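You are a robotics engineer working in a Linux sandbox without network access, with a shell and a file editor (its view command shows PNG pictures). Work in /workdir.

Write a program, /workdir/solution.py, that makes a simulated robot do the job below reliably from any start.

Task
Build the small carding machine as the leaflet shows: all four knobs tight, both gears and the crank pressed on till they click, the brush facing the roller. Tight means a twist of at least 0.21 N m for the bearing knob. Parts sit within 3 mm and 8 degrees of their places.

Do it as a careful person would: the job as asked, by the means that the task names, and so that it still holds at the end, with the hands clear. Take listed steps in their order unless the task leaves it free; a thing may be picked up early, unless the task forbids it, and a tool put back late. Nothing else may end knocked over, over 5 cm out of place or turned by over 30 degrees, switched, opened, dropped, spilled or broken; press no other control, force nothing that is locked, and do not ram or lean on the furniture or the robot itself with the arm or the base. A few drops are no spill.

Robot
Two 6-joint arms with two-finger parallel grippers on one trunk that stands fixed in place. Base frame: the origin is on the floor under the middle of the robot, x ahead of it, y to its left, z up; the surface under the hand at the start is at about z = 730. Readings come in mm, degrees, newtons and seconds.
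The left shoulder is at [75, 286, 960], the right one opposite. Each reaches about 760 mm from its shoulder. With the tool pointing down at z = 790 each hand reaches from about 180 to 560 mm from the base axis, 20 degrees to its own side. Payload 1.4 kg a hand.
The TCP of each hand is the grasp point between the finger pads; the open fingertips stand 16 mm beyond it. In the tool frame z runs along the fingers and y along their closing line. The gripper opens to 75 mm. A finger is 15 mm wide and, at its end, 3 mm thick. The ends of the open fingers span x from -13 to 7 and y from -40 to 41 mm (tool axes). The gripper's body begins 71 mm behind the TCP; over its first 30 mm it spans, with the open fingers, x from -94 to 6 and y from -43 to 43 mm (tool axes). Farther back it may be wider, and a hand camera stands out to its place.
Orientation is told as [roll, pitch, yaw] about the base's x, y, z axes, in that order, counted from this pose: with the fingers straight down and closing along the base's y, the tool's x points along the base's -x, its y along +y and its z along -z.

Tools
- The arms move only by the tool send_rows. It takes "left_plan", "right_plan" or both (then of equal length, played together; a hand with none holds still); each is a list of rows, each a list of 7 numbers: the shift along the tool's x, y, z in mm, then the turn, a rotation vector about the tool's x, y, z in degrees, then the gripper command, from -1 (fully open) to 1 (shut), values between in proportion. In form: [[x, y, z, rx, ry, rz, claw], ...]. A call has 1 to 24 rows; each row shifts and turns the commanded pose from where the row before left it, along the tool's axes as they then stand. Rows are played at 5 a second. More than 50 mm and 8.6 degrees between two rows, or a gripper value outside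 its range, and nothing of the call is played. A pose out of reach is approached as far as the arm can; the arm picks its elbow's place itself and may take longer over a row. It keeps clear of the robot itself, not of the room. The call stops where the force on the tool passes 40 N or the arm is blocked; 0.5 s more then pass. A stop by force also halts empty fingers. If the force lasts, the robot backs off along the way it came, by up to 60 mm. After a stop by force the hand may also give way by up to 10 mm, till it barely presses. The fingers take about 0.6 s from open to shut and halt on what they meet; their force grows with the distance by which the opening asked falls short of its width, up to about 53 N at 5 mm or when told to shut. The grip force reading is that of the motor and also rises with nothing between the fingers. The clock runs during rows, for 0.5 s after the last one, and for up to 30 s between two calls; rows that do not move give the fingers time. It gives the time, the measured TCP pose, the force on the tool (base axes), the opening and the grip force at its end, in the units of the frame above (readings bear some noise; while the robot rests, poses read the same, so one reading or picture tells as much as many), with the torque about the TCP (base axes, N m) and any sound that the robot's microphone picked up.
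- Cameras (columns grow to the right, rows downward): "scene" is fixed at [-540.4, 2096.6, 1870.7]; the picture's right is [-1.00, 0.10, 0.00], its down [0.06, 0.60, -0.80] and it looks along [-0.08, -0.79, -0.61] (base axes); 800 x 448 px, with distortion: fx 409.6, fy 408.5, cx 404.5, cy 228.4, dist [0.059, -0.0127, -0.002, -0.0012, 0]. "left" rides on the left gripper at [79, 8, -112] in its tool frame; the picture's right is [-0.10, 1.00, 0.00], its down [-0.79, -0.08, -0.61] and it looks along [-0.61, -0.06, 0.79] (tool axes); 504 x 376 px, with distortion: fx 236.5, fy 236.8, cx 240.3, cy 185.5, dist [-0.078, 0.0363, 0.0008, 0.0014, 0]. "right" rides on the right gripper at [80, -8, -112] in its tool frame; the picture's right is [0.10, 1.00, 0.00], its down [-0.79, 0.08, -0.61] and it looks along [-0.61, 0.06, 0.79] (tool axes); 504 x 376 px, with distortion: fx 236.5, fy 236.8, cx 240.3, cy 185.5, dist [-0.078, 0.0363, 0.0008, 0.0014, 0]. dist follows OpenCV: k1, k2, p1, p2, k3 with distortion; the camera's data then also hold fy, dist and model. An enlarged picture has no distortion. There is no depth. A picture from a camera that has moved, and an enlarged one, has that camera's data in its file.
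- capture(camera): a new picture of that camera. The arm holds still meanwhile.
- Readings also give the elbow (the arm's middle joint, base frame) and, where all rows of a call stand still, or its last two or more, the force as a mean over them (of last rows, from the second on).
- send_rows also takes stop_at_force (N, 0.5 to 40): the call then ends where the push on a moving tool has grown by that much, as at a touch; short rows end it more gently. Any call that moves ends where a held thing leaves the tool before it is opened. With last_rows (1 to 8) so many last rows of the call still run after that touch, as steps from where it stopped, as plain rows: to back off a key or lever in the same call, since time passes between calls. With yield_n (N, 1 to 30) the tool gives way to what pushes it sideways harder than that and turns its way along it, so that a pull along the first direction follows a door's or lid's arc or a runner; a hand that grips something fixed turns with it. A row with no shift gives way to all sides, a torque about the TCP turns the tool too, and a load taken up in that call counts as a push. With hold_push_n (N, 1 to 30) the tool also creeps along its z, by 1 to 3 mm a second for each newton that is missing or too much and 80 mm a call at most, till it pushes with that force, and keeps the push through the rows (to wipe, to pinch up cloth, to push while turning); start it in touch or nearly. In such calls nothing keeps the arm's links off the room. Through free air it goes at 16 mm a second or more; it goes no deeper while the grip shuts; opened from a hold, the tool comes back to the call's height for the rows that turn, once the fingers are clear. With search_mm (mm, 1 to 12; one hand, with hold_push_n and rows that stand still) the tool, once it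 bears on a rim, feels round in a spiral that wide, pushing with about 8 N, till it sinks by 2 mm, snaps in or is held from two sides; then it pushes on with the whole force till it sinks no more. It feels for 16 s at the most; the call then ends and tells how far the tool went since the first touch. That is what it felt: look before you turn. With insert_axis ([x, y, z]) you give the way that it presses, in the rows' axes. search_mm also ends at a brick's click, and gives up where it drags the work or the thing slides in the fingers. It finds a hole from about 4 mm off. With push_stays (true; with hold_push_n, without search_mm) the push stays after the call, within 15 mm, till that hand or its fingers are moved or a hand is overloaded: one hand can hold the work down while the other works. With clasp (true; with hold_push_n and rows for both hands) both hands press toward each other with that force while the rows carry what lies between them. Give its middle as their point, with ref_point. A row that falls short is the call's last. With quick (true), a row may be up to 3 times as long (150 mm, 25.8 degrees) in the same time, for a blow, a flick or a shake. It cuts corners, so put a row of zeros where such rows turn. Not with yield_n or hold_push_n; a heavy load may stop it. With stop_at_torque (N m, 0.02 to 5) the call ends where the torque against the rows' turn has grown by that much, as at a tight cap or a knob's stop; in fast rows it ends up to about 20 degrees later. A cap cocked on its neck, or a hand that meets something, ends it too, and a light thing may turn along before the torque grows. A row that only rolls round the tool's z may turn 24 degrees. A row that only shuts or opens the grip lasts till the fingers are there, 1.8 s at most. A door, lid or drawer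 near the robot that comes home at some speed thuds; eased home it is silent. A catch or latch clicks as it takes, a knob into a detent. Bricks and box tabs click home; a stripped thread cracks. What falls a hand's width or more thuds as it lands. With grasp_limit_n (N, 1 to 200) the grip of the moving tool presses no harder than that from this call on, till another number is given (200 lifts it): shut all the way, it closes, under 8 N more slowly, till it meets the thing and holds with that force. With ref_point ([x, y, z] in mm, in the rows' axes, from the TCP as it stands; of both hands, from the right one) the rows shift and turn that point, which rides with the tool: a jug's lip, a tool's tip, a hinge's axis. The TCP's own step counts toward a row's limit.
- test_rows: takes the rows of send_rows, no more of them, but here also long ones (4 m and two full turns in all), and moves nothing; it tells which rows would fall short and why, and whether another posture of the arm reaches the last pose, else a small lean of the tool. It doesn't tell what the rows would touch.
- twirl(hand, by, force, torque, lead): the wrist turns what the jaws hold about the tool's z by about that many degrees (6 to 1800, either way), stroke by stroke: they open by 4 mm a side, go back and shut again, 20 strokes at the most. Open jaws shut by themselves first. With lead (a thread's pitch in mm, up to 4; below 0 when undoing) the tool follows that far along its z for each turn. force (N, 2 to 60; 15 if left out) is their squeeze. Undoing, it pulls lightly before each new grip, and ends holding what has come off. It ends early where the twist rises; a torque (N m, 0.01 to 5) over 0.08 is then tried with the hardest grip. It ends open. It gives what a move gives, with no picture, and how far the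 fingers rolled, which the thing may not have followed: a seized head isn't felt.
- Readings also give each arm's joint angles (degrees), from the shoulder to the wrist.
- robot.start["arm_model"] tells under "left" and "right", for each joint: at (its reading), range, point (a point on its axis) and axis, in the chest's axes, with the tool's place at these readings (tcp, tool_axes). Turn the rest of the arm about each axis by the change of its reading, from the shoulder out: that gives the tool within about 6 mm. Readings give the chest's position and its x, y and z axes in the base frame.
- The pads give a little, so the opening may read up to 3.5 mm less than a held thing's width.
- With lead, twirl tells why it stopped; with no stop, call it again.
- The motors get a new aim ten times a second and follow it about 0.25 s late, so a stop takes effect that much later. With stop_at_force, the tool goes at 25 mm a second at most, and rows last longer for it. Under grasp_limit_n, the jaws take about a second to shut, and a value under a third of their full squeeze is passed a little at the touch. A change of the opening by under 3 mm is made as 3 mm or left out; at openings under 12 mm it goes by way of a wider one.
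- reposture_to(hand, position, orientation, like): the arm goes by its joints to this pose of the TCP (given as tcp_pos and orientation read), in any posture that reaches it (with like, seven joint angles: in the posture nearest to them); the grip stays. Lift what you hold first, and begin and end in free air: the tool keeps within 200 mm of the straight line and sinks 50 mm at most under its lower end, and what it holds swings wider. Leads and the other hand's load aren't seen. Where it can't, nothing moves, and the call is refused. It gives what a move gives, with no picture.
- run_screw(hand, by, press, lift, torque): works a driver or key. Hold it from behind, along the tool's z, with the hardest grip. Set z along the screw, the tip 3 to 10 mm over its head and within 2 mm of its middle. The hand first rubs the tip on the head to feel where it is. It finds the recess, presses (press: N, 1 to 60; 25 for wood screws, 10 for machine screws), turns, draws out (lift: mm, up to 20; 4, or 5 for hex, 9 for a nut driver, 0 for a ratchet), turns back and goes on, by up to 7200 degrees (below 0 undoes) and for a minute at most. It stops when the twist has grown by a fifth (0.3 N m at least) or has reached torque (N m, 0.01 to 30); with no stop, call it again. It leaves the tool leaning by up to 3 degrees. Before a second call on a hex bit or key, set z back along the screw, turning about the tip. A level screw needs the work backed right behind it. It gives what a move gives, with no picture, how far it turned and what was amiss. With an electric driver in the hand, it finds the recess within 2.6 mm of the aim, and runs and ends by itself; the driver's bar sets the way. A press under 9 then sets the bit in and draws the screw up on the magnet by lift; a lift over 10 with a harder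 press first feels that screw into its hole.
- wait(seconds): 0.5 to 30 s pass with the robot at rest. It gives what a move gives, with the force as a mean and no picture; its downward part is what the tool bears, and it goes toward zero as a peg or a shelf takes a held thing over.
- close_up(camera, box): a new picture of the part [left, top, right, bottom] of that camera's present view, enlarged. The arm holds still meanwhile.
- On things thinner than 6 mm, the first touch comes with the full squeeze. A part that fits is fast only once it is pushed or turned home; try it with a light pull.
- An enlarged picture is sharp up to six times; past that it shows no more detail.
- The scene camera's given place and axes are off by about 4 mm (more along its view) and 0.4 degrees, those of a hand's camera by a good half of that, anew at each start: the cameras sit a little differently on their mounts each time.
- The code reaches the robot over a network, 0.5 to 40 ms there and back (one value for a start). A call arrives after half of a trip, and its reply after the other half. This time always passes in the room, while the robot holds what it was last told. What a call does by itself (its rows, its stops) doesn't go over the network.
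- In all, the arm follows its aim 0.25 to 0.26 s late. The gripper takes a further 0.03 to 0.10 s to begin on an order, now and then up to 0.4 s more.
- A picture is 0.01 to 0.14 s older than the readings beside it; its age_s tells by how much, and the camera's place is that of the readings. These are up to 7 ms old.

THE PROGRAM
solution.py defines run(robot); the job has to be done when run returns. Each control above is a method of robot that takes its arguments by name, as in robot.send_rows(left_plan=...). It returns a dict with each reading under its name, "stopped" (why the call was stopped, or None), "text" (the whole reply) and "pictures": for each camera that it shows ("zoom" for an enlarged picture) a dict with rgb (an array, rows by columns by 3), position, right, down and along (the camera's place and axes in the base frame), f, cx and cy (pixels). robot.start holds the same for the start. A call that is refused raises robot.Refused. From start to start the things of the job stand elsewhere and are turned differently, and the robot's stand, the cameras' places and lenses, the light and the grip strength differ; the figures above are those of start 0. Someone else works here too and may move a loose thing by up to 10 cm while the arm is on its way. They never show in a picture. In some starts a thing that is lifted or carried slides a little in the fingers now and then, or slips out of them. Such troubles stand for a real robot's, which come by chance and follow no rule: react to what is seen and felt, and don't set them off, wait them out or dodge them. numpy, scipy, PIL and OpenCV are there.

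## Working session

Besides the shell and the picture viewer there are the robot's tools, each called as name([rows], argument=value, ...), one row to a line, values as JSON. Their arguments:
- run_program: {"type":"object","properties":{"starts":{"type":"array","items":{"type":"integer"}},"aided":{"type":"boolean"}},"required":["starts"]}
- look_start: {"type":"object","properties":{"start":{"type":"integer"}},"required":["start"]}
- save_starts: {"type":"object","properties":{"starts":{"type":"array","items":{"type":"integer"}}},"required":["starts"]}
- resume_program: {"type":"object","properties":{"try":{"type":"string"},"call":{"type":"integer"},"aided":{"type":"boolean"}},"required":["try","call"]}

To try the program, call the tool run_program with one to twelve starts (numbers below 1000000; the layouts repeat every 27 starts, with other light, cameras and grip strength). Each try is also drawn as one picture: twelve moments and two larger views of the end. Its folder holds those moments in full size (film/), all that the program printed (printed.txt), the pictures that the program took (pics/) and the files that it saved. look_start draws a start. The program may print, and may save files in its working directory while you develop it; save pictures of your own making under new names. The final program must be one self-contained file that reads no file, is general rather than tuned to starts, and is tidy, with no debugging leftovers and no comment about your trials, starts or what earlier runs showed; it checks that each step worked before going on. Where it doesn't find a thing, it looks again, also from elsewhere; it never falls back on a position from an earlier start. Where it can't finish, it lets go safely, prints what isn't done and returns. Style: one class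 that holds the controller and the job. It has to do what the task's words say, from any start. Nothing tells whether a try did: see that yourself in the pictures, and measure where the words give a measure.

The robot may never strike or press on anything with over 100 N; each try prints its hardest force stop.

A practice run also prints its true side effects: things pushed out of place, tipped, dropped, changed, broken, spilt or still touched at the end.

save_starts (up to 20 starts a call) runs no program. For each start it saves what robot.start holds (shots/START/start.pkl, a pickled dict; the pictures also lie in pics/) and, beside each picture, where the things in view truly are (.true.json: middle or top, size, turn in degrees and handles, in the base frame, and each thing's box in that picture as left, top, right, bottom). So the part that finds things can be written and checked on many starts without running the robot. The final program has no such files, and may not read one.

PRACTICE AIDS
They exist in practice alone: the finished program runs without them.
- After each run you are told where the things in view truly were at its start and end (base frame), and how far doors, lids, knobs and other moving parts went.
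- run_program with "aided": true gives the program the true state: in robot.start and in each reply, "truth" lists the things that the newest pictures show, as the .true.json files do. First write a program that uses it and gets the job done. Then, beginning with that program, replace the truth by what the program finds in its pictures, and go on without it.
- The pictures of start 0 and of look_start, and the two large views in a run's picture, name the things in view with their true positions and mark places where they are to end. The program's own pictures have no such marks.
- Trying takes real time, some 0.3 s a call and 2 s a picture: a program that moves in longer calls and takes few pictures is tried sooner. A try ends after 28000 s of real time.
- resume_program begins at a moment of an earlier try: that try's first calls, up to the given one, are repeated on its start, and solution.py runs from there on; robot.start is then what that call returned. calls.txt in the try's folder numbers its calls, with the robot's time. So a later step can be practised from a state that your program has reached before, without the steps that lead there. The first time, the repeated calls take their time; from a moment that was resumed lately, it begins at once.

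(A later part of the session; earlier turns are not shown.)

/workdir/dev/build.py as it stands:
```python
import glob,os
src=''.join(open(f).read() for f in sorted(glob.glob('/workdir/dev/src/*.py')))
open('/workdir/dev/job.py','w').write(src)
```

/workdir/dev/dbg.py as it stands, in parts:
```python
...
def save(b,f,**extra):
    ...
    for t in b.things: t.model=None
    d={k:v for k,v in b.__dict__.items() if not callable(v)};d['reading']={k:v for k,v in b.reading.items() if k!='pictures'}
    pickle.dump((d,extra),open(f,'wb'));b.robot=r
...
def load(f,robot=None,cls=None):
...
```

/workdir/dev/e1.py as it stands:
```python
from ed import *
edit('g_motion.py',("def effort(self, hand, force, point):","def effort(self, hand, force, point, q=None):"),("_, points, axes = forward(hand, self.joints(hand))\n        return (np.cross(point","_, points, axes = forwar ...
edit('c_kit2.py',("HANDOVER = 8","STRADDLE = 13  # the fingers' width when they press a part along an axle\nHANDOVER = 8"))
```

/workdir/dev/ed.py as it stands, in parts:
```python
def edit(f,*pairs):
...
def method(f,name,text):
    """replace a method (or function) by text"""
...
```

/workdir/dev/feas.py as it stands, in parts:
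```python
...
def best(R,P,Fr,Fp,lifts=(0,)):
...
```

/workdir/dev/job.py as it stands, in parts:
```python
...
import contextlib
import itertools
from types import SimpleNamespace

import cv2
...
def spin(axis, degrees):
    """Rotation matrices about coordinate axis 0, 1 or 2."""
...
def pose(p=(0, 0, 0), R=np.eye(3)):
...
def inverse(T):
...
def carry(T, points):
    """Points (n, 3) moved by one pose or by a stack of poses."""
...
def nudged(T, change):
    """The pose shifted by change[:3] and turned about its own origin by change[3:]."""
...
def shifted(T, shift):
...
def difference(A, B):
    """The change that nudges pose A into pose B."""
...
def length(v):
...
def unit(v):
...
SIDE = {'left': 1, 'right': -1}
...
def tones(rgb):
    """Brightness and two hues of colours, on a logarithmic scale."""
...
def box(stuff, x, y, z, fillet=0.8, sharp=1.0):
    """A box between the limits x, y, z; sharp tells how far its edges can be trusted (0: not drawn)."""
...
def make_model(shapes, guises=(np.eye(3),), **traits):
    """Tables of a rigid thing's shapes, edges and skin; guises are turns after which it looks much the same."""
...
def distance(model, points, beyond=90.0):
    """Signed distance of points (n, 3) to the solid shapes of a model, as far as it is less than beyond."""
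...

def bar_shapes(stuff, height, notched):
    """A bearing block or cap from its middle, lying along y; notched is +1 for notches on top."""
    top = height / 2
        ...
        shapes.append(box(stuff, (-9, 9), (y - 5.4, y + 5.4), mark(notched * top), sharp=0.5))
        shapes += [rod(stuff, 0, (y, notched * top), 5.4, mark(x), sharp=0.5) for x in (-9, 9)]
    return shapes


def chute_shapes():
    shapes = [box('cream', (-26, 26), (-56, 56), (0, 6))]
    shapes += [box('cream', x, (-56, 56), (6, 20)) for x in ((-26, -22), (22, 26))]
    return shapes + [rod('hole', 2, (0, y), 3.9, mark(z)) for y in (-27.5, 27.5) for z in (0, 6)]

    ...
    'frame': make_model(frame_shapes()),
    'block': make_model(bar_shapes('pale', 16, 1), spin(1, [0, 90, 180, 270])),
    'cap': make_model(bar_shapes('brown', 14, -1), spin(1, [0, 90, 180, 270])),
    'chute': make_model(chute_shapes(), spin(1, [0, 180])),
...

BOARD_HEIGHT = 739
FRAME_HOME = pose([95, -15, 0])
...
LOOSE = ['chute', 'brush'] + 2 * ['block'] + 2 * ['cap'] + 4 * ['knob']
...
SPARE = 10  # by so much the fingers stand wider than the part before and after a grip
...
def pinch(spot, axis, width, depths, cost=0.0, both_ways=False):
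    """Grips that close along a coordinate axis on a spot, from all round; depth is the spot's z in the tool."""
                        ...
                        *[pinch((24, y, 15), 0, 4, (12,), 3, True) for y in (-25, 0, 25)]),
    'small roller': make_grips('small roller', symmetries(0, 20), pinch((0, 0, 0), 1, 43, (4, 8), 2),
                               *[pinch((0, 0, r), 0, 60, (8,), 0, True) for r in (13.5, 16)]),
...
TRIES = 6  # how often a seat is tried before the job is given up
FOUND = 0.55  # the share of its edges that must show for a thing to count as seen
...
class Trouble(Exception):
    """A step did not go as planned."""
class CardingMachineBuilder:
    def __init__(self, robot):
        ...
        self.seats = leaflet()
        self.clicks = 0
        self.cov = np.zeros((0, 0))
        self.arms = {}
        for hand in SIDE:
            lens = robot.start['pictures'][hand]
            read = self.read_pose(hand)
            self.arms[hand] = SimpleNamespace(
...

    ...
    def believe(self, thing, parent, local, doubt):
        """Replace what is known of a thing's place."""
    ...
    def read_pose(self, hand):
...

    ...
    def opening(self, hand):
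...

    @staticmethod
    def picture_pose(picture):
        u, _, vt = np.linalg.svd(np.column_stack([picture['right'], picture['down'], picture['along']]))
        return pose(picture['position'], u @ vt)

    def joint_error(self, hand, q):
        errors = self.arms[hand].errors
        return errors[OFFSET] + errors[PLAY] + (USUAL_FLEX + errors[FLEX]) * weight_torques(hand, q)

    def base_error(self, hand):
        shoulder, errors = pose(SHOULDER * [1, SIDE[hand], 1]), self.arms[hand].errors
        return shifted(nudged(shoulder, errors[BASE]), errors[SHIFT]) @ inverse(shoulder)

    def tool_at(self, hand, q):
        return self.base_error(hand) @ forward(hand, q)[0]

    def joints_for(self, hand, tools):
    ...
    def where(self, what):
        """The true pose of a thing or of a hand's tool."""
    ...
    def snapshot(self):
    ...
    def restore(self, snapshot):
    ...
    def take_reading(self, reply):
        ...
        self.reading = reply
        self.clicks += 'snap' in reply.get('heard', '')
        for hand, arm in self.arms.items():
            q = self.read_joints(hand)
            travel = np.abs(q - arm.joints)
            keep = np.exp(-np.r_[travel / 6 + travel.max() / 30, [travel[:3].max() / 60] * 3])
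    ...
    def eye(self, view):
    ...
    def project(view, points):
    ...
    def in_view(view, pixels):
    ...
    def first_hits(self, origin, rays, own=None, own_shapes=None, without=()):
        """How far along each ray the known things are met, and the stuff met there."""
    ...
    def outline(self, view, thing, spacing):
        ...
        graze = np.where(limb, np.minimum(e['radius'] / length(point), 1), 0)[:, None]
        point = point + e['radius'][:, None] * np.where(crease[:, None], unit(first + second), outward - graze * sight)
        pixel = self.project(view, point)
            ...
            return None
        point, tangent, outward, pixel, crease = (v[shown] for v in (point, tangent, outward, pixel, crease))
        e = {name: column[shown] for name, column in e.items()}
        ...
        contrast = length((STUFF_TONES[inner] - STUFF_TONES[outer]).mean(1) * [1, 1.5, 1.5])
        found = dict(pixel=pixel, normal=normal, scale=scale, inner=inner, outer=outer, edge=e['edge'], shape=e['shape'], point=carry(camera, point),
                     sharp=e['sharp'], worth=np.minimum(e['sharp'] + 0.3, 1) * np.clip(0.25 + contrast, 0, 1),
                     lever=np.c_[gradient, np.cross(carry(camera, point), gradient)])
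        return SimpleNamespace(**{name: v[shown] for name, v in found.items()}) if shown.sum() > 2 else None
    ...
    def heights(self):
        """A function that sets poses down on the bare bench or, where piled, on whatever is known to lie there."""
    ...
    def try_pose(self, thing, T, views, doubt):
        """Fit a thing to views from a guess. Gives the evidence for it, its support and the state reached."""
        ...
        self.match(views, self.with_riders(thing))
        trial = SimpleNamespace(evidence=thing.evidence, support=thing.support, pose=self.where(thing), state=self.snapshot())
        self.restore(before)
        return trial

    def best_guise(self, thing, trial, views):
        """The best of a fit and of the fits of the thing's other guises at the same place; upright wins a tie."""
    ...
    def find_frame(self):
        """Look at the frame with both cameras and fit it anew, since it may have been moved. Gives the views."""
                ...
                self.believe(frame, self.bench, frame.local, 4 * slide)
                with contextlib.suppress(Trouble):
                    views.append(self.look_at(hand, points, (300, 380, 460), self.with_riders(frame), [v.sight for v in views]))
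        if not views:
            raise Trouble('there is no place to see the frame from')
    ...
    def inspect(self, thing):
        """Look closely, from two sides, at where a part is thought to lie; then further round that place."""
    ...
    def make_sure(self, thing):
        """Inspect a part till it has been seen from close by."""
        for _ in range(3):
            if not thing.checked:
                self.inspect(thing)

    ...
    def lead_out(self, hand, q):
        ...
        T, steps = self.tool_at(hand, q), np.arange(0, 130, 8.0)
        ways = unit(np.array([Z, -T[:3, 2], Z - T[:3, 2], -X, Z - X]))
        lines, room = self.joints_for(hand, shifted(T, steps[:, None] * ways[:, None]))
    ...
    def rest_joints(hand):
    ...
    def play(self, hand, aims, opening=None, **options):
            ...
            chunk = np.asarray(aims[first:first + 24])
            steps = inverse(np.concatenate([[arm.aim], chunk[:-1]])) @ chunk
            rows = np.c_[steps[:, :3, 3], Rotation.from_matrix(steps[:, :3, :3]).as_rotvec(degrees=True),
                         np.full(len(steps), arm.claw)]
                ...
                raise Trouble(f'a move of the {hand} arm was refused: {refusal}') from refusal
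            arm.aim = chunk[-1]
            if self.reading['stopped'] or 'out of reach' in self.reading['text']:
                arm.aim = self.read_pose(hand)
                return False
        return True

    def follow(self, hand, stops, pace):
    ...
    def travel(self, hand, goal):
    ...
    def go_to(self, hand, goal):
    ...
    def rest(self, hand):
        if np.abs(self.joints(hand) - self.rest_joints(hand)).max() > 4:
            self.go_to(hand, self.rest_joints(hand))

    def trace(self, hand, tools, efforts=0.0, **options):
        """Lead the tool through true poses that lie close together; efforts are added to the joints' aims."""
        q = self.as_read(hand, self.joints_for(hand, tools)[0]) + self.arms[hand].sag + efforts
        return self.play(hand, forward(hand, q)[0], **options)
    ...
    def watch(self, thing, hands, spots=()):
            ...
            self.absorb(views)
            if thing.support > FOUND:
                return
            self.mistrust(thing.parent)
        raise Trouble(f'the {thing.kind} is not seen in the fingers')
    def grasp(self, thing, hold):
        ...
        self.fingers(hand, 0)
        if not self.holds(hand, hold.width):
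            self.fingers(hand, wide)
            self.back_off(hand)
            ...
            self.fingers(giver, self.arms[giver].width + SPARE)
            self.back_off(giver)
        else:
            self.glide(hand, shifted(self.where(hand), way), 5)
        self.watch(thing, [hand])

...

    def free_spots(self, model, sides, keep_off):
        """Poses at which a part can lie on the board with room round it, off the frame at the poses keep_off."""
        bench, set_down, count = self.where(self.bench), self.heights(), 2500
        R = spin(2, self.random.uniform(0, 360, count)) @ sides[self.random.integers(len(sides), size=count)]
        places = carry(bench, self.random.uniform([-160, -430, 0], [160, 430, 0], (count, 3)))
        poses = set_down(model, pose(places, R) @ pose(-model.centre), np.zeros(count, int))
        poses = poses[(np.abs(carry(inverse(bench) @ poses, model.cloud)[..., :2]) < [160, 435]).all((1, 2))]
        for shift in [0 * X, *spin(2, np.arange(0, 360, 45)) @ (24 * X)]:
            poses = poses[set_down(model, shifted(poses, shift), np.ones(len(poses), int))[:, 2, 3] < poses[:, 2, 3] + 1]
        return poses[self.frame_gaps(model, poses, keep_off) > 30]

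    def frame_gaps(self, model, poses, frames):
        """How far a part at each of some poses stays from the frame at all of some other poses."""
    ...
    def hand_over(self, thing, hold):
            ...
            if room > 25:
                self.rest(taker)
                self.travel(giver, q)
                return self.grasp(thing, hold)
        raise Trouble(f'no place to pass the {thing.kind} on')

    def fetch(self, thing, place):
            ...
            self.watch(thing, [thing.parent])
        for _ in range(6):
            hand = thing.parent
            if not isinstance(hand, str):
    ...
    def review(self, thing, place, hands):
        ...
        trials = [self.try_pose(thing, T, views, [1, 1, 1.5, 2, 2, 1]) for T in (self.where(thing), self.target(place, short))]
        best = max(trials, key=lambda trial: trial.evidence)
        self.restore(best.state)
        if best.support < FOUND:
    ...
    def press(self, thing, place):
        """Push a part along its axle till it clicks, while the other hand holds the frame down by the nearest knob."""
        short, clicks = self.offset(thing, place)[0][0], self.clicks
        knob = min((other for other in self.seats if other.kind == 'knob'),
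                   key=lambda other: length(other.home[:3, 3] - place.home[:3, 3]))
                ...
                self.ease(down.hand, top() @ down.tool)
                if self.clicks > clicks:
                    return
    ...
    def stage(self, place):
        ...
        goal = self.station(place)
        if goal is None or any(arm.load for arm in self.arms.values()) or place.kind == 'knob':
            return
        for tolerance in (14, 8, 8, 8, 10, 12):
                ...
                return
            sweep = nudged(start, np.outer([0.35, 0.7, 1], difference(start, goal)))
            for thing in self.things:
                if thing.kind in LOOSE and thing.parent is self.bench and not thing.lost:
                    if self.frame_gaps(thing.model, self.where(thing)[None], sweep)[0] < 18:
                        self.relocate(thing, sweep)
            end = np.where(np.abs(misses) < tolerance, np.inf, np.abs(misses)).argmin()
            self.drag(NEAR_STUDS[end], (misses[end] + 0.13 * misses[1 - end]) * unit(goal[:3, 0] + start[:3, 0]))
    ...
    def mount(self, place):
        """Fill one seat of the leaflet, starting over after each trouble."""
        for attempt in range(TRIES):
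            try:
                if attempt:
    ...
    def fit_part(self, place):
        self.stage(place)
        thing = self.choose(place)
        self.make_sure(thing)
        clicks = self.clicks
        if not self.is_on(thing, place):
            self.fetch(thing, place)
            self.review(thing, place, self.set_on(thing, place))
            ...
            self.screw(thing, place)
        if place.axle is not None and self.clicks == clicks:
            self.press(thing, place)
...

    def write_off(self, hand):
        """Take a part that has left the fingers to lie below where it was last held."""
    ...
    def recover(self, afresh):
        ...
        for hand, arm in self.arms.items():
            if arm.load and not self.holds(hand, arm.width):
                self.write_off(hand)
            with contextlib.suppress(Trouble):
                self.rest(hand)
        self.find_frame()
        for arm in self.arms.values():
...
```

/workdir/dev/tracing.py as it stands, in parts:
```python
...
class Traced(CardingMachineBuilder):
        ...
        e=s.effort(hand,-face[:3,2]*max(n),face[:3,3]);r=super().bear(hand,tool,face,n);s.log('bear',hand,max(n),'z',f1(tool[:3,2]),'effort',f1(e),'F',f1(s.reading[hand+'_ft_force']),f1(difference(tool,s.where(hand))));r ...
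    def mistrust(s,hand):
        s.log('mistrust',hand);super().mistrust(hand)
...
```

```bash
cd /workdir/dev && cat src/b_shapes.py
```

```text
# ---------------------------------------------------------------- shapes

# The tones of each stuff where it faces the light, where it is in shade, and their spread.
STUFFS = {
    'board': ((4.61, -0.09, 0.15), (4.00, -0.07, 0.14), (0.25, 0.035, 0.03)),
    'bench': ((4.89, 0.35, 0.54), (4.40, 0.38, 0.56), (0.22, 0.05, 0.09)),
    'oak': ((5.09, 0.27, 0.49), (4.62, 0.34, 0.59), (0.26, 0.07, 0.07)),
    'pale': ((5.29, 0.13, 0.33), (4.71, 0.24, 0.44), (0.25, 0.065, 0.06)),
    'cream': ((5.43, 0.03, 0.18), (4.93, 0.13, 0.30), (0.22, 0.05, 0.08)),
    'brown': ((4.57, 0.36, 0.31), (3.92, 0.37, 0.39), (0.26, 0.055, 0.06)),
    'red': ((4.65, 0.84, 0.32), (4.07, 0.85, 0.40), (0.30, 0.11, 0.08)),
    'yellow': ((4.85, 0.25, 1.00), (4.61, 0.29, 1.29), (0.30, 0.07, 0.28)),
    'brass': ((4.95, 0.23, 0.80), (4.07, 0.38, 1.09), (0.36, 0.13, 0.25)),
    'black': ((4.35, 0.05, 0.06), (3.65, 0.08, 0.13), (0.36, 0.055, 0.055)),
    'steel': ((5.05, 0.08, 0.10), (4.60, 0.18, 0.27), (0.33, 0.08, 0.12)),
    'card': ((5.02, -0.06, 0.02), (4.65, 0.01, 0.09), (0.28, 0.045, 0.045)),
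    'label': ((4.50, -0.10, 0.30), (4.10, -0.22, 0.43), (0.35, 0.12, 0.10)),
    'hole': ((4.30, 0.30, 0.45), (3.30, 0.30, 0.45), (0.55, 0.20, 0.30)),
    'any': ((5.00, 0.15, 0.20), (4.20, 0.25, 0.35), (0.70, 0.30, 0.40)),
}
STUFF = {name: k for k, name in enumerate(STUFFS)}
STUFF_TONES, STUFF_SPREAD = np.split(np.float32(list(STUFFS.values())), [2], axis=1)
UNMIX = np.float32(np.linalg.cholesky(np.linalg.inv([[1, -0.3, -0.3], [-0.3, 1, 0.55], [-0.3, 0.55, 1]])))
BOARD_COLOUR = np.array([90, 100, 85.0])


def tones(rgb):
    """Brightness and two hues of colours, on a logarithmic scale."""
    r, g, b = np.moveaxis(np.log(np.asarray(rgb, np.float32) + 10), -1, 0)
    return np.stack([(r + g + b) / 3, r - g, g - b], -1)


def mismatch(tone, stuff):
    """Squared distances of tones from a stuff in the light and in shade (the last axis)."""
    off = (tone[..., None, :] - STUFF_TONES[stuff]) / STUFF_SPREAD[stuff]
    return (np.square(off.reshape(-1, 3) @ UNMIX) @ np.ones(3, np.float32)).reshape(off.shape[:-1])


def box(stuff, x, y, z, fillet=0.8, sharp=1.0):
    """A box between the limits x, y, z; sharp tells how far its edges can be trusted (0: not drawn)."""
    low, high = np.array([x, y, z], float).T
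    return SimpleNamespace(stuff=STUFF[stuff], axis=-1, low=low, high=high, fillet=fillet, sharp=sharp)


def rod(stuff, axis, centre, radius, ends, fillet=0.4, sharp=1.0):
    """A cylinder along a coordinate axis; centre holds the other two coordinates."""
    limits = [(c - radius, c + radius) for c in centre]
    limits.insert(axis, ends)
    shape = box(stuff, *limits, fillet, sharp)
    shape.axis = axis
    return shape


def mark(at):
    """Limits of a shape without thickness, such as a label or the mouth of a hole."""
    return at - 0.05, at + 0.05


def edge_samples(shape):
    """Yields each edge as points, tangents, the normals of its two faces, and the radius it is rounded to."""
    middle, half = (shape.low + shape.high) / 2, (shape.high - shape.low) / 2
    flat = half.min() < 0.2
    fillet = 0 if flat else shape.fillet
    axes = np.eye(3)

    def along(a):
        count = int(np.clip(2 * half[a] / 0.8, 2, 200))
        return middle + np.outer(np.linspace(-1, 1, count) * max(half[a] - fillet - 0.6, 0.1), axes[a])

    if shape.axis < 0:
        for a, s, t in itertools.product(range(3), (-1, 1), (-1, 1)):
            i, j = (a + 1) % 3, (a + 2) % 3
            if half[a] < 1 or (half[i] < 0.2 and s < 0) or (half[j] < 0.2 and t < 0):
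                continue
            m, n = s * axes[i], t * axes[j]
            points = along(a) + m * (half[i] - fillet) + n * (half[j] - fillet)
            if flat:
                m = n = m if half[j] < 0.2 else n
            yield points, axes[a], m, n, fillet
        return
    a, i, j = shape.axis, (shape.axis + 1) % 3, (shape.axis + 2) % 3
    angle = np.linspace(0, 2 * np.pi, int(np.clip(8 * half[i], 24, 200)), endpoint=False)
    outward = np.outer(np.cos(angle), axes[i]) + np.outer(np.sin(angle), axes[j])
    for end in (1,) if flat else (1, -1):
        points = middle + outward * (half[i] - fillet) + end * axes[a] * (half[a] - fillet)
        yield points, np.cross(axes[a], outward), outward, outward if flat else end * axes[a], fillet
    if half[a] > 1:
        for way in (1, -1):
            yield along(a), way * axes[a], np.zeros(3), np.zeros(3), half[i]


def skin_samples(shape, spacing):
    """Yields each face as points, their normals and the area that each stands for."""
    middle, half = (shape.low + shape.high) / 2, (shape.high - shape.low) / 2
    cells = np.clip(np.rint(2 * half / spacing), 1 if shape.axis < 0 else 2, 60)
    for a, side in itertools.product(range(3), (-1, 1)):
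        spots = np.stack(grid(*[[side] if k == a else (2 * np.arange(n) + 1) / n - 1 for k, n in enumerate(cells)]), 1)
        normals = np.tile(side * np.eye(3)[a], (len(spots), 1))
        if shape.axis >= 0:
            radial = spots * (np.arange(3) != shape.axis)
            spots += unit(radial) * np.abs(radial).max(1, keepdims=True) - radial
            normals = normals if a == shape.axis else unit(radial)
        yield middle + spots * half, normals, np.full(len(spots), 4 * half.prod() / half[a] / len(spots))


def make_model(shapes, guises=(np.eye(3),), **traits):
    """Tables of a rigid thing's shapes, edges and skin; guises are turns after which it looks much the same."""
    model = SimpleNamespace(shapes=shapes, guises=guises, **traits)
    low, high = np.array([s.low for s in shapes]), np.array([s.high for s in shapes])
    model.middle, model.half = (low + high) / 2, (high - low) / 2
    model.stuff = np.array([s.stuff for s in shapes])
    model.round = np.array([(np.arange(3) != s.axis) & (s.axis >= 0) for s in shapes], float)
    model.radius = (model.half * model.round).max(1)
    model.solid = model.half.min(1) > 0.2
    model.centre, model.extent = (low.min(0) + high.max(0)) / 2, (high.max(0) - low.min(0)) / 2
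    edges = [(k, s, *edge) for k, s in enumerate(shapes) if s.sharp for edge in edge_samples(s)]
    columns = []
    for number, (k, shape, points, tangent, m, n, radius) in enumerate(edges):
        step = length(points[1] - points[0])
        vectors = [np.broadcast_to(v, points.shape) for v in (points, tangent, m, n)]
        numbers = (radius, step, shape.sharp, k, number, np.arange(len(points)))
        columns.append(vectors + [np.broadcast_to(v, len(points)) for v in numbers])
    names = 'point tangent first second radius step sharp shape edge place'.split()
    model.edges = {name: np.concatenate(column) for name, column in zip(names, zip(*columns))}
    beside = distance(model, model.edges['point'] + 1.2 * model.edges['first'])
    inlaid = (model.edges['radius'] > 0) | (model.edges['sharp'] == 1) | (beside < 0.3)
    model.edges = {name: column[inlaid] for name, column in model.edges.items()}
    model.hull = np.concatenate([
        (points + radius * (m + n))[np.unique(np.linspace(0, len(points) - 1, len(points) // 10 + 2).astype(int))]
        for s, solid in zip(shapes, model.solid) if solid for points, _, m, n, radius in edge_samples(s) if m.any()])
    model.hull = model.hull[np.unique(np.rint(model.hull / 2), axis=0, return_index=True)[1]]
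    coloured = [s for s, solid in zip(shapes, model.solid) if s.stuff == STUFF['board']
                or solid and s.stuff not in (STUFF['any'], STUFF['bench'])]
    spacing = np.sqrt(sum(area.sum() for s in coloured for _, _, area in skin_samples(s, 99)) / 400)
    faces = [(*face, np.full(len(face[0]), s.stuff)) for s in coloured for face in skin_samples(s, spacing)]
    point, normal, area, stuff = map(np.concatenate, zip(*faces))
    bare = distance(model, point + 0.5 * normal) > 0
    model.skin = SimpleNamespace(point=point[bare], normal=normal[bare], area=area[bare], stuff=stuff[bare])
    model.cloud = np.r_[model.hull[::len(model.hull) // 150 + 1], model.skin.point[::5]]
    return model


def cast(model, origin, rays):
    """For rays from one origin: how many ray lengths ahead each shape is entered (inf: missed)."""
    offset = origin - model.middle
    with np.errstate(all='ignore'):
        slope = 1 / np.where(np.abs(rays) < 1e-9, 1e-9, rays)[:, None]
        centre, spread = -offset * slope, model.half * np.abs(slope)
        enter, leave = (centre - spread).max(2), (centre + spread).min(2)
        a, b = rays ** 2 @ model.round.T, rays @ (offset * model.round).T
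        root = np.sqrt(b * b - a * ((offset ** 2 * model.round).sum(1) - model.radius ** 2))
        enter = np.where(model.radius > 0, np.maximum(enter, (-b - root) / a), enter)
        leave = np.where(model.radius > 0, np.minimum(leave, (-b + root) / a), leave)
        return np.where((enter < leave) & (enter > 0), enter, np.inf)


def distance(model, points, beyond=90.0):
    """Signed distance of points (n, 3) to the solid shapes of a model, as far as it is less than beyond."""
    nearest = np.full(len(points), beyond)
    x, y, z = np.ascontiguousarray(points.T)
    for k in np.flatnonzero(model.solid):
        middle, half = model.middle[k], model.half[k]
        near = np.flatnonzero((np.abs(z - middle[2]) < half[2] + beyond) & (np.abs(y - middle[1]) < half[1] + beyond)
                              & (np.abs(x - middle[0]) < half[0] + beyond))
        offset = points[near] - middle
        gap = np.abs(offset) - half
        if model.radius[k]:
            gap = np.stack([length(offset * model.round[k]) - model.radius[k], gap[:, model.round[k].argmin()]], 1)
        nearest[near] = np.minimum(nearest[near], length(np.maximum(gap, 0)) + np.minimum(gap.max(1), 0))
    return nearest
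```

```bash
cd /workdir/dev && cat > /tmp/e3.py <<'EOF'
from ed import *
edit('a_geometry.py',("import itertools\n","import itertools\nimport re\n"))
edit('b_shapes.py',("def make_model(shapes, guises=(np.eye(3),), **traits):","def make_model(shapes, guises=(np.eye(3),), notches=None):"),
 ("guises=guises, **traits)","guises=guises, notches=notches)"))
edit('c_kit.py',
("""def bar_shapes(stuff, height, notched):
    \"\"\"A bearing""","""def bar_model(stuff, height, notched):
    \"\"\"A bearing"""),
("""sharp=0.5) for x in (-9, 9)]
    return shapes
""","""sharp=0.5) for x in (-9, 9)]
    across = [(x, y, top, 0, 0, 1) for x in (-6, -2, 2, 6) for y in (-4, -2, 0, 2, 4)]
    mouths = [(9 * side, y, top - depth, side, 0, 0) for side in (-1, 1)
              for y, depth in ((-3, 1.5), (-1, 1.5), (1, 1.5), (3, 1.5), (-2, 3), (0, 3), (2, 3), (0, 4.2))]
    notch = np.array(across + mouths) * [1, 1, notched, 1, 1, notched]
    notches = np.concatenate([notch + [0, y, 0, 0, 0, 0] for y in (-40.5, 40.5)])
    return make_model(shapes, spin(1, [0, 90, 180, 270]), SimpleNamespace(point=notches[:, :3], normal=notches[:, 3:]))
"""),
("make_model(bar_shapes('pale', 16, 1), spin(1, [0, 90, 180, 270]))","bar_model('pale', 16, 1)"),
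("make_model(bar_shapes('brown', 14, -1), spin(1, [0, 90, 180, 270]))","bar_model('brown', 14, -1)"),
("BOARD_HEIGHT = 739","# The room that gears and crank need in front of the frame.\nFORECOURT = make_model([box('pale', (-145, -52), (-90, 100), (0, 80))])\n\nBOARD_HEIGHT = 739"))
edit('c_kit2.py',("pinch((0, 0, 0), 1, 43, (4, 8), 2)","pinch((0, 0, 0), 1, 48.5, (4, 8), 2)"))
edit('e_vision.py',
("""        point = point + e['radius'][:, None] * np.where""","""        core, point = point, point + e['radius'][:, None] * np.where"""),
("""        point, tangent, outward, pixel, crease = (v[shown] for v in (point, tangent, outward, pixel, crease))""",
 """        core, point, tangent, outward, pixel, crease = (v[shown] for v in (core, point, tangent, outward, pixel, crease))"""),
("""edge=e['edge'], shape=e['shape'], point=carry(camera, point),""","""edge=e['edge'],"""),
("np.cross(carry(camera, point), gradient)","np.cross(carry(camera, core), gradient)"))
method('f_finding.py','best_guise','''    def notch_evidence(self, thing, T, views):
        """How far the places where a bar at pose T has its notches look unlike the wood on either side of them."""
        notches, total = thing.model.notches, 0.0
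        for view in views if notches else ():
            camera = self.eye(view)
            points = carry(T, notches.point + np.array([0, -13, 13])[:, None, None] * Y)
            rays, seen = points - camera[:3, 3], carry(inverse(camera), points)
            pixels = self.project(view, seen)
            free = self.first_hits(camera[:3, 3], rays.reshape(-1, 3), without=[thing])[0].reshape(3, -1) > 1
            shown = (free & self.in_view(view, pixels)).all(0)
            facing = -(notches.normal @ T[:3, :3].T * unit(rays[0])).sum(1)
            tone = tones(cv2.remap(view.rgb, np.float32(pixels), None, cv2.INTER_LINEAR))
            contrast = length((tone[1:] - tone[0]) * [1, 1.5, 1.5]).min(0)
            weight = np.clip(facing * view.f / np.maximum(seen[0, :, 2], 1) - 0.25, 0, 1) * shown
            total += weight @ (np.minimum(contrast / 0.15, 1) - 0.35)
        return total

    def best_guise(self, thing, trial, views):
        """The best of a fit and of the fits of the thing's other guises at the same place; upright wins a tie."""
        centre = pose(thing.model.centre)
        others = [self.try_pose(thing, trial.pose @ centre @ pose(R=R) @ inverse(centre), views, [1.5, 1.5, 1, 3, 3, 1])
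                  for R in thing.model.guises[1:]]
        return max([trial] + others, key=lambda t: t.evidence + 0.5 * t.pose[2, 2])
''')
edit('f_finding.py',
("""        trial = SimpleNamespace(evidence=thing.evidence, support=thing.support, pose=self.where(thing), state=self.snapshot())
""","""        trial = SimpleNamespace(evidence=thing.evidence + self.notch_evidence(thing, self.where(thing), views),
                                support=thing.support, pose=self.where(thing), state=self.snapshot())
"""),
("""            if not thing.checked:
                self.inspect(thing)""","""            if not thing.checked and not isinstance(thing.parent, str):
                self.inspect(thing)"""))
edit('g_motion.py',
("""        \"\"\"Set the fingers, then command a run of poses. Gives False where the robot ended it early.\"\"\"""",
 """        \"\"\"Set the fingers, then command a run of poses. Gives False where a twist or the arm's reach ended it.\"\"\""""),
("""            steps = inverse(np.concatenate([[arm.aim], chunk[:-1]])) @ chunk
""","""            before = np.concatenate([[arm.aim], chunk[:-1]])
            steps = inverse(before) @ chunk
"""),
("""            arm.aim = chunk[-1]
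            if self.reading['stopped'] or 'out of reach' in self.reading['text']:
                arm.aim = self.read_pose(hand)
                return False
        return True
""","""            arm.aim, stopped = chunk[-1], self.reading['stopped']
            if stopped:
                arm.aim = self.read_pose(hand)
                if 'torque grew' not in stopped:
                    raise Trouble(stopped.split(';')[0])
                return False
            short = re.search(r'out of reach.*?row (\\d+).*?short by ([\\d.]+) mm and ([\\d.]+) deg', self.reading['text'])
            if short:
                row = int(short[1]) - 1
                back = difference(chunk[row], before[row])
                sizes = length(back.reshape(2, 3))
                share = sizes @ [float(short[2]), float(short[3])] / max(sizes @ sizes, 1e-9)
                arm.aim = nudged(chunk[row], min(share, 1) * back)
                return False
        return True
"""),
("""        ways = unit(np.array([Z, -T[:3, 2], Z - T[:3, 2], -X, Z - X]))""","""        ways = unit(np.array([Z, -T[:3, 2], Z - T[:3, 2], -X, Z - X, Z + Y, Z - Y]))"""),
("""            self.go_to(hand, self.rest_joints(hand))

    def trace""","""            self.go_to(hand, self.rest_joints(hand))
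            if not self.arms[hand].load and length(difference(self.arms[hand].aim, self.read_pose(hand))) > 14:
                self.arms[hand].aim = self.read_pose(hand)

    def trace"""))
edit('i_handling.py',
("""        if not self.holds(hand, hold.width):
            self.fingers(hand, wide)""","""        if not (self.holds(hand, hold.width) or self.holds(hand, hold.width + abs(lean) / 3)):
            self.fingers(hand, wide)"""),
("""            self.back_off(giver)
        else:
            self.glide(hand, shifted(self.where(hand), way), 5)
        self.watch(thing, [hand])""","""            self.back_off(giver)
        else:
            self.glide(hand, shifted(self.where(hand), way + abs(lean) / 2 * Z), 5)
        self.watch(thing, SIDE if giver else [hand])"""),
("""            if thing.support > FOUND:
                return
            self.mistrust""","""            if thing.support > FOUND or thing.mass < 12:
                return
            self.mistrust"""),
("""                self.rest(taker)
                self.travel(giver, q)
                return self.grasp(thing, hold)
        raise Trouble(f'no place to pass the {thing.kind} on')""","""                self.rest(taker)
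                self.travel(giver, q)
                self.grasp(thing, hold)
                return"""),
("""\"\"\"Hold a part out where the other hand can take it with the given grip.\"\"\"""","""\"\"\"Pass a part to the other hand in the given grip, if there is a place where the hands can meet for that.\"\"\""""),
("        for _ in range(6):\n            hand = thing.parent","        for _ in range(8):\n            hand = thing.parent"),
("""        best = max(trials, key=lambda trial: trial.evidence)
        self.restore(best.state)""","""        best = self.best_guise(thing, max(trials, key=lambda trial: trial.evidence), views)
        self.restore(best.state)"""))
method('i_handling.py','free_spots','''    def free_spots(self, model, sides, keep_off):
        """Poses at which a part can lie flat with room round it, also off the (model, pose) pairs in keep_off."""
        bench, set_down, count = self.where(self.bench), self.heights(), 6000
        R = spin(2, self.random.uniform(0, 360, count)) @ sides[self.random.integers(len(sides), size=count)]
        places = carry(bench, self.random.uniform([-160, -540, 0], [160, 640, 0], (count, 3)))
        poses = set_down(model, pose(places, R) @ pose(-model.centre), np.zeros(count, int))
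        x, y, _ = np.abs(np.moveaxis(carry(inverse(bench) @ poses, model.cloud[::3]), -1, 0))
        poses = poses[(x < 162).all(1) & ((y < 437).all(1) | (y > 440).all(1))]
        for shift in [0 * X, *spin(2, np.arange(0, 360, 45)) @ (20 * X)]:
            poses = poses[set_down(model, shifted(poses, shift), np.ones(len(poses), int))[:, 2, 3] < poses[:, 2, 3] + 1]
        return poses[self.room_off(model, poses, keep_off) > 26]
''')
method('i_handling.py','frame_gaps','''    @staticmethod
    def room_off(model, poses, keep_off):
        """How far a part at each of some poses stays from all the (model, pose) pairs in keep_off."""
        gaps = np.full(len(poses), np.inf)
        for other, T in keep_off:
            points = carry(inverse(T) @ poses, model.cloud[::3])
            gaps = np.minimum(gaps, distance(other, points.reshape(-1, 3)).reshape(points.shape[:2]).min(1))
        return gaps

    def vacate(self, keep_off):
        """Lay aside the loose parts that are in the way of the (model, pose) pairs in keep_off."""
        for thing in self.things:
            if thing.kind in LOOSE and thing.parent is self.bench and not thing.lost:
                if self.room_off(thing.model, self.where(thing)[None], keep_off)[0] < 14:
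                    self.relocate(thing, keep_off)
''')
edit('i_udrag.py',
("""        if goal is None or any(arm.load for arm in self.arms.values()) or place.kind == 'knob':
            return""","""        if goal is None or place.kind == 'knob':
            return"""),
("""            sweep = nudged(start, np.outer([0.35, 0.7, 1], difference(start, goal)))
            for thing in self.things:
                if thing.kind in LOOSE and thing.parent is self.bench and not thing.lost:
                    if self.frame_gaps(thing.model, self.where(thing)[None], sweep)[0] < 18:
                        self.relocate(thing, sweep)
""","""            sweep = [(self.frame.model, nudged(start, share * difference(start, goal))) for share in (0.35, 0.7, 1.05)]
            for arm in self.arms.values():
                if arm.load:
                    self.put_down(arm.load, keep_off=sweep)
            self.vacate(sweep)
"""))
edit('j_job.py',
("""        for attempt in range(TRIES):
            try:""","""        self.clicked = False
        for attempt in range(TRIES):
            try:"""),
("""        self.stage(place)
        thing = self.choose(place)
        self.make_sure(thing)
        clicks = self.clicks
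""","""        self.stage(place)
        if place.axle is not None and not any(arm.load for arm in self.arms.values()):
            self.vacate([(FORECOURT, self.where(self.frame))])
        thing = self.choose(place)
        self.make_sure(thing)
"""),
("place.axle is not None and self.clicks == clicks:","place.axle is not None and not self.clicked:"),
("""            if arm.load and not self.holds(hand, arm.width):
                self.write_off(hand)
            with contextlib.suppress(Trouble):
                self.rest(hand)
        self.find_frame()""","""            with contextlib.suppress(Trouble):
                self.withdraw(hand)
        self.find_frame()"""),
("""        for hand, arm in self.arms.items():
            with contextlib.suppress(Trouble):
                self.withdraw""","""        for hand in SIDE:
            with contextlib.suppress(Trouble):
                self.withdraw"""),
("""                    if arm.load and not self.holds(hand, arm.width):
                        self.write_off(hand)
                    if arm.load:
                        self.put_down(arm.load)
                    self.rest(hand)""","""                    self.withdraw(hand)
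                    if arm.load:
                        self.put_down(arm.load)
                        self.rest(hand)"""))
method('j_job.py','write_off','''    def withdraw(self, hand):
        """Take a hand back, letting go of all but its load. A load that has gone is looked for below where it was."""
        arm, thing = self.arms[hand], self.arms[hand].load
        if thing and not self.holds(hand, arm.width):
            arm.load, thing.lost, thing.checked = None, True, False
            below = self.heights()(thing.model, self.where(thing)[None], np.ones(1, int))[0]
            self.believe(thing, self.bench, inverse(self.where(self.bench)) @ below, np.ones(6))
        if not arm.load and arm.claw == 1:
            self.fingers(hand, self.opening(hand) + SPARE)
        self.rest(hand)
''')
edit('d_state.py',("        self.clicks = 0\n","        self.clicked = False\n"),
("        self.clicks += 'snap' in reply.get('heard', '')","        self.clicked |= 'snap' in reply.get('heard', '')"))
edit('i_tpress.py',("        short, clicks = self.offset(thing, place)[0][0], self.clicks\n","        short = self.offset(thing, place)[0][0]\n"),
("if self.clicks > clicks:","if self.clicked:"))
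EOF
cp -r src src_048; PYTHONPATH=/workdir/dev python3 /tmp/e3.py && python3 build.py && python3 -c "import job"; grep -n "line.point\|line.shape\|\.clicks\|write_off\|frame_gaps" job.py tracing.py dbg.py t5.py
```

```text
tracing.py:99:    b.seats=fresh;b.clicks=getattr(b,'clicks',0)
t5.py:21:                out+=' <'+','.join(t.kind for t in b.things if t.kind in LOOSE and t.parent is b.bench and not t.lost and b.frame_gaps(t.model,b.where(t)[None],sweep)[0]<18)
```

```bash
cd /workdir/dev && sed -i 's/;b.clicks=getattr(b,.clicks.,0)/;b.clicked=False/' tracing.py && sed -i 's/b.frame_gaps(t.model,b.where(t)\[None\],sweep)\[0\]<18/b.room_off(t.model,b.where(t)[None],[(b.frame.model,T) for T in sweep])[0]<14/' t5.py && python3 - <<'EOF'
s=open('tracing.py').read()
s=s.replace("""    def mistrust(s,hand):""","""    def best_guise(s,thing,trial,views):
        s.trials=[trial];r=super().best_guise(thing,trial,views)
        if len(s.trials)>1: s.log('guises',thing.kind,*['%s%.1f(%.1f)'%('*'*(t is r),t.evidence,s.notch_evidence(thing,t.pose,views)) for t in s.trials])
        s.trials=[];return r
    def try_pose(s,*a):
        r=super().try_pose(*a);s.trials=getattr(s,'trials',[])[-4:]+[r];return r
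    def mistrust(s,hand):""")
open('tracing.py','w').write(s)
s=open('dbg.py').read()
s=s.replace("if not callable(v)}","if not callable(v) and k!='trials'}")
open('dbg.py','w').write(s)
EOF
cat > /tmp/x.py <<'EOF'
for t in b.things:
    if t.kind in ('block','cap','brush') and not t.lost: b.inspect(t)
EOF
cd ..; ./mk.sh new x 0 /tmp/x.py
```

```text
(no output)
```

run_program(starts=[0,2,15,17,20,6])

```text
start 0: the program ran to its end; ended at 152 s after 73 calls; force stops 0; side effects: none; picture: runs/050_start0/film.png
truly, at the start (base frame, mm): feed chute middle [385.0, 249.0, 749.0], turned -92.0 degrees; bearing block middle [606.0, 329.0, 747.0], turned -8.0 degrees; bearing cap middle [502.0, -372.0, 746.0], turned 3.0 degrees; brass washer middle [410.0, -120.0, 749.0], turned -90.0 degrees; brass washer middle [410.0, -170.0, 749.0], turned -90.0 degrees; bearing block middle [620.0, 430.0, 739.0], turned 0.0 degrees; bearing cap middle [505.0, -477.0, 744.0], turned 173.0 degrees; brass washer middle [410.0, -220.0, 749.0], turned -90.0 degrees; brass washer middle [410.0, -270.0, 749.0], turned -90.0 degrees; large carding roller middle [617.0, 227.0, 798.0], turned -90.0 degrees; small carding roller middle [624.0, -293.0, 768.0], turned -90.0 degrees; packer brush middle [459.0, 21.0, 766.0], turned 46.0 degrees; batt pick middle [485.0, -25.0, 793.0], turned -90.0 degrees; bearing knob middle [512.0, 207.0, 755.0], turned -162.0 degrees; bearing knob middle [360.0, 92.0, 746.0], turned 125.0 degrees; bearing knob middle [364.0, -141.0, 746.0], turned 175.0 degrees
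truly, at the end (base frame, mm): feed chute middle [385.0, 249.0, 749.0], turned -92.0 degrees; bearing block middle [606.0, 329.0, 747.0], turned -8.0 degrees; bearing cap middle [502.0, -372.0, 746.0], turned 3.0 degrees; brass washer middle [410.0, -120.0, 749.0], turned -90.0 degrees; brass washer middle [410.0, -170.0, 749.0], turned -90.0 degrees; bearing block middle [620.0, 430.0, 739.0], turned 0.0 degrees; bearing cap middle [505.0, -477.0, 744.0], turned 173.0 degrees; brass washer middle [410.0, -220.0, 749.0], turned -90.0 degrees; brass washer middle [410.0, -270.0, 749.0], turned -90.0 degrees; large carding roller middle [617.0, 227.0, 798.0], turned -90.0 degrees; small carding roller middle [624.0, -293.0, 768.0], turned -90.0 degrees; packer brush middle [459.0, 21.0, 766.0], turned 46.0 degrees; batt pick middle [485.0, -25.0, 793.0], turned -90.0 degrees; bearing knob middle [360.0, 92.0, 746.0], turned 125.0 degrees; bearing knob middle [364.0, -141.0, 746.0], turned 175.0 degrees; bearing knob middle [527.0, -204.0, 755.0], turned -112.0 degrees

start 2: the program ran to its end; ended at 87 s after 40 calls; force stops 0; side effects: none; picture: runs/050_start2/film.png
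truly, at the start (base frame, mm): feed chute middle [499.0, 89.0, 749.0], turned 73.0 degrees; bearing block middle [545.0, 328.0, 747.0], turned 0.0 degrees; bearing cap middle [633.0, -417.0, 746.0], turned 1.0 degrees; brass washer middle [410.0, -120.0, 749.0], turned -90.0 degrees; brass washer middle [410.0, -170.0, 749.0], turned -90.0 degrees; bearing block middle [458.0, 424.0, 739.0], turned -3.0 degrees; bearing cap middle [476.0, -496.0, 739.0], turned -4.0 degrees; brass washer middle [410.0, -220.0, 749.0], turned -90.0 degrees; brass washer middle [410.0, -270.0, 749.0], turned -90.0 degrees; large carding roller middle [617.0, 227.0, 798.0], turned -90.0 degrees; small carding roller middle [624.0, -293.0, 768.0], turned -90.0 degrees; packer brush middle [441.0, -130.0, 768.0], turned -137.0 degrees; batt pick middle [485.0, -25.0, 793.0], turned -90.0 degrees; bearing knob middle [419.0, 225.0, 755.0], turned 32.0 degrees; bearing knob middle [367.0, 150.0, 746.0], turned -74.0 degrees; bearing knob middle [386.0, 38.0, 755.0], turned 87.0 degrees
truly, at the end (base frame, mm): feed chute middle [499.0, 89.0, 749.0], turned 73.0 degrees; bearing block middle [545.0, 328.0, 747.0], turned 0.0 degrees; bearing cap middle [633.0, -417.0, 746.0], turned 1.0 degrees; brass washer middle [410.0, -120.0, 749.0], turned -90.0 degrees; brass washer middle [410.0, -170.0, 749.0], turned -90.0 degrees; bearing block middle [458.0, 424.0, 739.0], turned -3.0 degrees; bearing cap middle [476.0, -496.0, 739.0], turned -4.0 degrees; brass washer middle [410.0, -220.0, 749.0], turned -90.0 degrees; brass washer middle [410.0, -270.0, 749.0], turned -90.0 degrees; large carding roller middle [617.0, 227.0, 798.0], turned -90.0 degrees; small carding roller middle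 [624.0, -293.0, 768.0], turned -90.0 degrees; packer brush middle [441.0, -130.0, 768.0], turned -137.0 degrees; batt pick middle [485.0, -25.0, 793.0], turned -90.0 degrees; bearing knob middle [419.0, 225.0, 755.0], turned 32.0 degrees; bearing knob middle [367.0, 150.0, 746.0], turned -74.0 degrees; bearing knob middle [386.0, 38.0, 755.0], turned 87.0 degrees

start 15: the program ran to its end; ended at 216 s after 108 calls; force stops 0; side effects: none; picture: runs/050_start15/film.png
truly, at the start (base frame, mm): feed chute middle [385.0, 75.0, 749.0], turned -90.0 degrees; bearing block middle [445.0, 328.0, 747.0], turned 0.0 degrees; bearing cap middle [445.0, -388.0, 746.0], turned 0.0 degrees; brass washer middle [310.0, -120.0, 749.0], turned -90.0 degrees; brass washer middle [310.0, -170.0, 749.0], turned -90.0 degrees; bearing block middle [445.0, 376.0, 747.0], turned 0.0 degrees; bearing cap middle [480.0, -490.0, 739.0], turned 2.0 degrees; brass washer middle [310.0, -220.0, 749.0], turned -90.0 degrees; brass washer middle [310.0, -270.0, 749.0], turned -90.0 degrees; large carding roller middle [517.0, 227.0, 798.0], turned -90.0 degrees; small carding roller middle [524.0, -293.0, 768.0], turned -90.0 degrees; packer brush middle [337.0, -40.0, 756.0], turned 178.0 degrees; batt pick middle [385.0, -25.0, 793.0], turned -90.0 degrees; bearing knob middle [304.0, 150.0, 755.0], turned -156.0 degrees; bearing knob middle [276.0, 243.0, 755.0], turned -128.0 degrees; bearing knob middle [445.0, -169.0, 755.0], turned 157.0 degrees
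truly, at the end (base frame, mm): feed chute middle [385.0, 75.0, 749.0], turned -90.0 degrees; bearing block middle [445.0, 328.0, 747.0], turned 0.0 degrees; bearing cap middle [445.0, -388.0, 746.0], turned 0.0 degrees; brass washer middle [310.0, -120.0, 749.0], turned -90.0 degrees; brass washer middle [310.0, -170.0, 749.0], turned -90.0 degrees; bearing block middle [445.0, 376.0, 747.0], turned 0.0 degrees; bearing cap middle [480.0, -490.0, 739.0], turned 2.0 degrees; brass washer middle [310.0, -220.0, 749.0], turned -90.0 degrees; brass washer middle [310.0, -270.0, 749.0], turned -90.0 degrees; large carding roller middle [517.0, 227.0, 798.0], turned -90.0 degrees; small carding roller middle [524.0, -293.0, 768.0], turned -90.0 degrees; packer brush middle [337.0, -40.0, 756.0], turned 178.0 degrees; batt pick middle [385.0, -25.0, 793.0], turned -90.0 degrees; bearing knob middle [304.0, 150.0, 755.0], turned -156.0 degrees; bearing knob middle [276.0, 243.0, 755.0], turned -128.0 degrees; bearing knob middle [445.0, -169.0, 755.0], turned 157.0 degrees

start 17: the program ran to its end; ended at 97 s after 40 calls; force stops 0; side effects: none; picture: runs/050_start17/film.png
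truly, at the start (base frame, mm): feed chute middle [414.0, 220.0, 749.0], turned -52.0 degrees; bearing block middle [534.0, 583.0, 739.0], turned 176.0 degrees; bearing cap middle [494.0, -334.0, 739.0], turned 0.0 degrees; brass washer middle [310.0, 30.0, 749.0], turned -90.0 degrees; brass washer middle [310.0, -20.0, 749.0], turned -90.0 degrees; bearing block middle [445.0, 526.0, 747.0], turned 0.0 degrees; bearing cap middle [439.0, -210.0, 746.0], turned -5.0 degrees; brass washer middle [310.0, -70.0, 749.0], turned -90.0 degrees; brass washer middle [310.0, -120.0, 749.0], turned -90.0 degrees; large carding roller middle [517.0, 377.0, 798.0], turned -90.0 degrees; small carding roller middle [524.0, -143.0, 768.0], turned -90.0 degrees; packer brush middle [421.0, -43.0, 756.0], turned -53.0 degrees; batt pick middle [385.0, 125.0, 793.0], turned -90.0 degrees; bearing knob middle [306.0, 180.0, 755.0], turned 42.0 degrees; bearing knob middle [449.0, 107.0, 755.0], turned -148.0 degrees; bearing knob middle [373.0, 67.0, 755.0], turned 88.0 degrees
truly, at the end (base frame, mm): feed chute middle [414.0, 220.0, 749.0], turned -52.0 degrees; bearing block middle [534.0, 583.0, 739.0], turned 176.0 degrees; bearing cap middle [494.0, -334.0, 739.0], turned 0.0 degrees; brass washer middle [310.0, 30.0, 749.0], turned -90.0 degrees; brass washer middle [310.0, -20.0, 749.0], turned -90.0 degrees; bearing block middle [445.0, 526.0, 747.0], turned 0.0 degrees; bearing cap middle [439.0, -210.0, 746.0], turned -5.0 degrees; brass washer middle [310.0, -70.0, 749.0], turned -90.0 degrees; brass washer middle [310.0, -120.0, 749.0], turned -90.0 degrees; large carding roller middle [517.0, 377.0, 798.0], turned -90.0 degrees; small carding roller middle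 [524.0, -143.0, 768.0], turned -90.0 degrees; packer brush middle [421.0, -43.0, 756.0], turned -53.0 degrees; batt pick middle [385.0, 125.0, 793.0], turned -90.0 degrees; bearing knob middle [306.0, 180.0, 755.0], turned 42.0 degrees; bearing knob middle [373.0, 67.0, 755.0], turned 88.0 degrees; bearing knob middle [261.0, 101.0, 746.0], turned -23.0 degrees

start 20: the program ran to its end; ended at 87 s after 40 calls; force stops 0; side effects: none; picture: runs/050_start20/film.png
truly, at the start (base frame, mm): feed chute middle [485.0, 125.0, 749.0], turned -90.0 degrees; bearing block middle [545.0, 378.0, 747.0], turned 0.0 degrees; bearing cap middle [545.0, -338.0, 746.0], turned 0.0 degrees; brass washer middle [410.0, -70.0, 749.0], turned -90.0 degrees; brass washer middle [410.0, -120.0, 749.0], turned -90.0 degrees; bearing block middle [614.0, 458.0, 747.0], turned 13.0 degrees; bearing cap middle [622.0, -439.0, 739.0], turned 180.0 degrees; brass washer middle [410.0, -170.0, 749.0], turned -90.0 degrees; brass washer middle [410.0, -220.0, 749.0], turned -90.0 degrees; large carding roller middle [617.0, 277.0, 798.0], turned -90.0 degrees; small carding roller middle [624.0, -243.0, 768.0], turned -90.0 degrees; packer brush middle [526.0, -132.0, 766.0], turned -84.0 degrees; batt pick middle [485.0, 25.0, 793.0], turned -90.0 degrees; bearing knob middle [366.0, 167.0, 746.0], turned 103.0 degrees; bearing knob middle [547.0, 80.0, 755.0], turned 72.0 degrees; bearing knob middle [412.0, 249.0, 755.0], turned 38.0 degrees
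truly, at the end (base frame, mm): feed chute middle [485.0, 125.0, 749.0], turned -90.0 degrees; bearing block middle [545.0, 378.0, 747.0], turned 0.0 degrees; bearing cap middle [545.0, -338.0, 746.0], turned 0.0 degrees; brass washer middle [410.0, -70.0, 749.0], turned -90.0 degrees; brass washer middle [410.0, -120.0, 749.0], turned -90.0 degrees; bearing block middle [614.0, 458.0, 747.0], turned 13.0 degrees; bearing cap middle [622.0, -439.0, 739.0], turned 180.0 degrees; large carding roller middle [617.0, 277.0, 798.0], turned -90.0 degrees; small carding roller middle [624.0, -243.0, 768.0], turned -90.0 degrees; packer brush middle [526.0, -132.0, 766.0], turned -84.0 degrees; batt pick middle [485.0, 25.0, 793.0], turned -90.0 degrees; bearing knob middle [366.0, 167.0, 746.0], turned 103.0 degrees; bearing knob middle [547.0, 80.0, 755.0], turned 72.0 degrees; bearing knob middle [412.0, 249.0, 755.0], turned 38.0 degrees; bearing knob middle [382.0, 16.0, 755.0], turned -83.0 degrees; large yellow gear middle [475.0, 273.0, 798.0], turned -90.0 degrees

start 6: the program ran to its end; ended at 90 s after 40 calls; force stops 0; side effects: none; picture: runs/050_start6/film.png
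truly, at the start (base frame, mm): feed chute middle [385.0, 225.0, 749.0], turned -90.0 degrees; bearing block middle [445.0, 478.0, 747.0], turned 0.0 degrees; bearing cap middle [569.0, -237.0, 746.0], turned 175.0 degrees; brass washer middle [310.0, 30.0, 749.0], turned -90.0 degrees; brass washer middle [310.0, -20.0, 749.0], turned -90.0 degrees; bearing block middle [386.0, 553.0, 747.0], turned 7.0 degrees; bearing cap middle [379.0, -315.0, 746.0], turned -100.0 degrees; brass washer middle [310.0, -70.0, 749.0], turned -90.0 degrees; brass washer middle [310.0, -120.0, 749.0], turned -90.0 degrees; large carding roller middle [517.0, 378.0, 798.0], turned -90.0 degrees; small carding roller middle [524.0, -142.0, 768.0], turned -90.0 degrees; packer brush middle [434.0, 24.0, 763.0], turned 48.0 degrees; batt pick middle [385.0, 125.0, 793.0], turned -90.0 degrees; bearing knob middle [328.0, 167.0, 755.0], turned -178.0 degrees; bearing knob middle [289.0, 429.0, 755.0], turned 4.0 degrees; bearing knob middle [335.0, 356.0, 755.0], turned 46.0 degrees
truly, at the end (base frame, mm): feed chute middle [385.0, 225.0, 749.0], turned -90.0 degrees; bearing block middle [445.0, 478.0, 747.0], turned 0.0 degrees; bearing cap middle [569.0, -237.0, 746.0], turned 175.0 degrees; brass washer middle [310.0, 30.0, 749.0], turned -90.0 degrees; brass washer middle [310.0, -20.0, 749.0], turned -90.0 degrees; bearing block middle [386.0, 553.0, 747.0], turned 7.0 degrees; bearing cap middle [379.0, -315.0, 746.0], turned -100.0 degrees; brass washer middle [310.0, -70.0, 749.0], turned -90.0 degrees; brass washer middle [310.0, -120.0, 749.0], turned -90.0 degrees; large carding roller middle [517.0, 378.0, 798.0], turned -90.0 degrees; small carding roller middle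 [524.0, -142.0, 768.0], turned -90.0 degrees; packer brush middle [434.0, 24.0, 763.0], turned 48.0 degrees; batt pick middle [385.0, 125.0, 793.0], turned -90.0 degrees; bearing knob middle [328.0, 167.0, 755.0], turned -178.0 degrees; bearing knob middle [289.0, 429.0, 755.0], turned 4.0 degrees; bearing knob middle [335.0, 356.0, 755.0], turned 46.0 degrees
```

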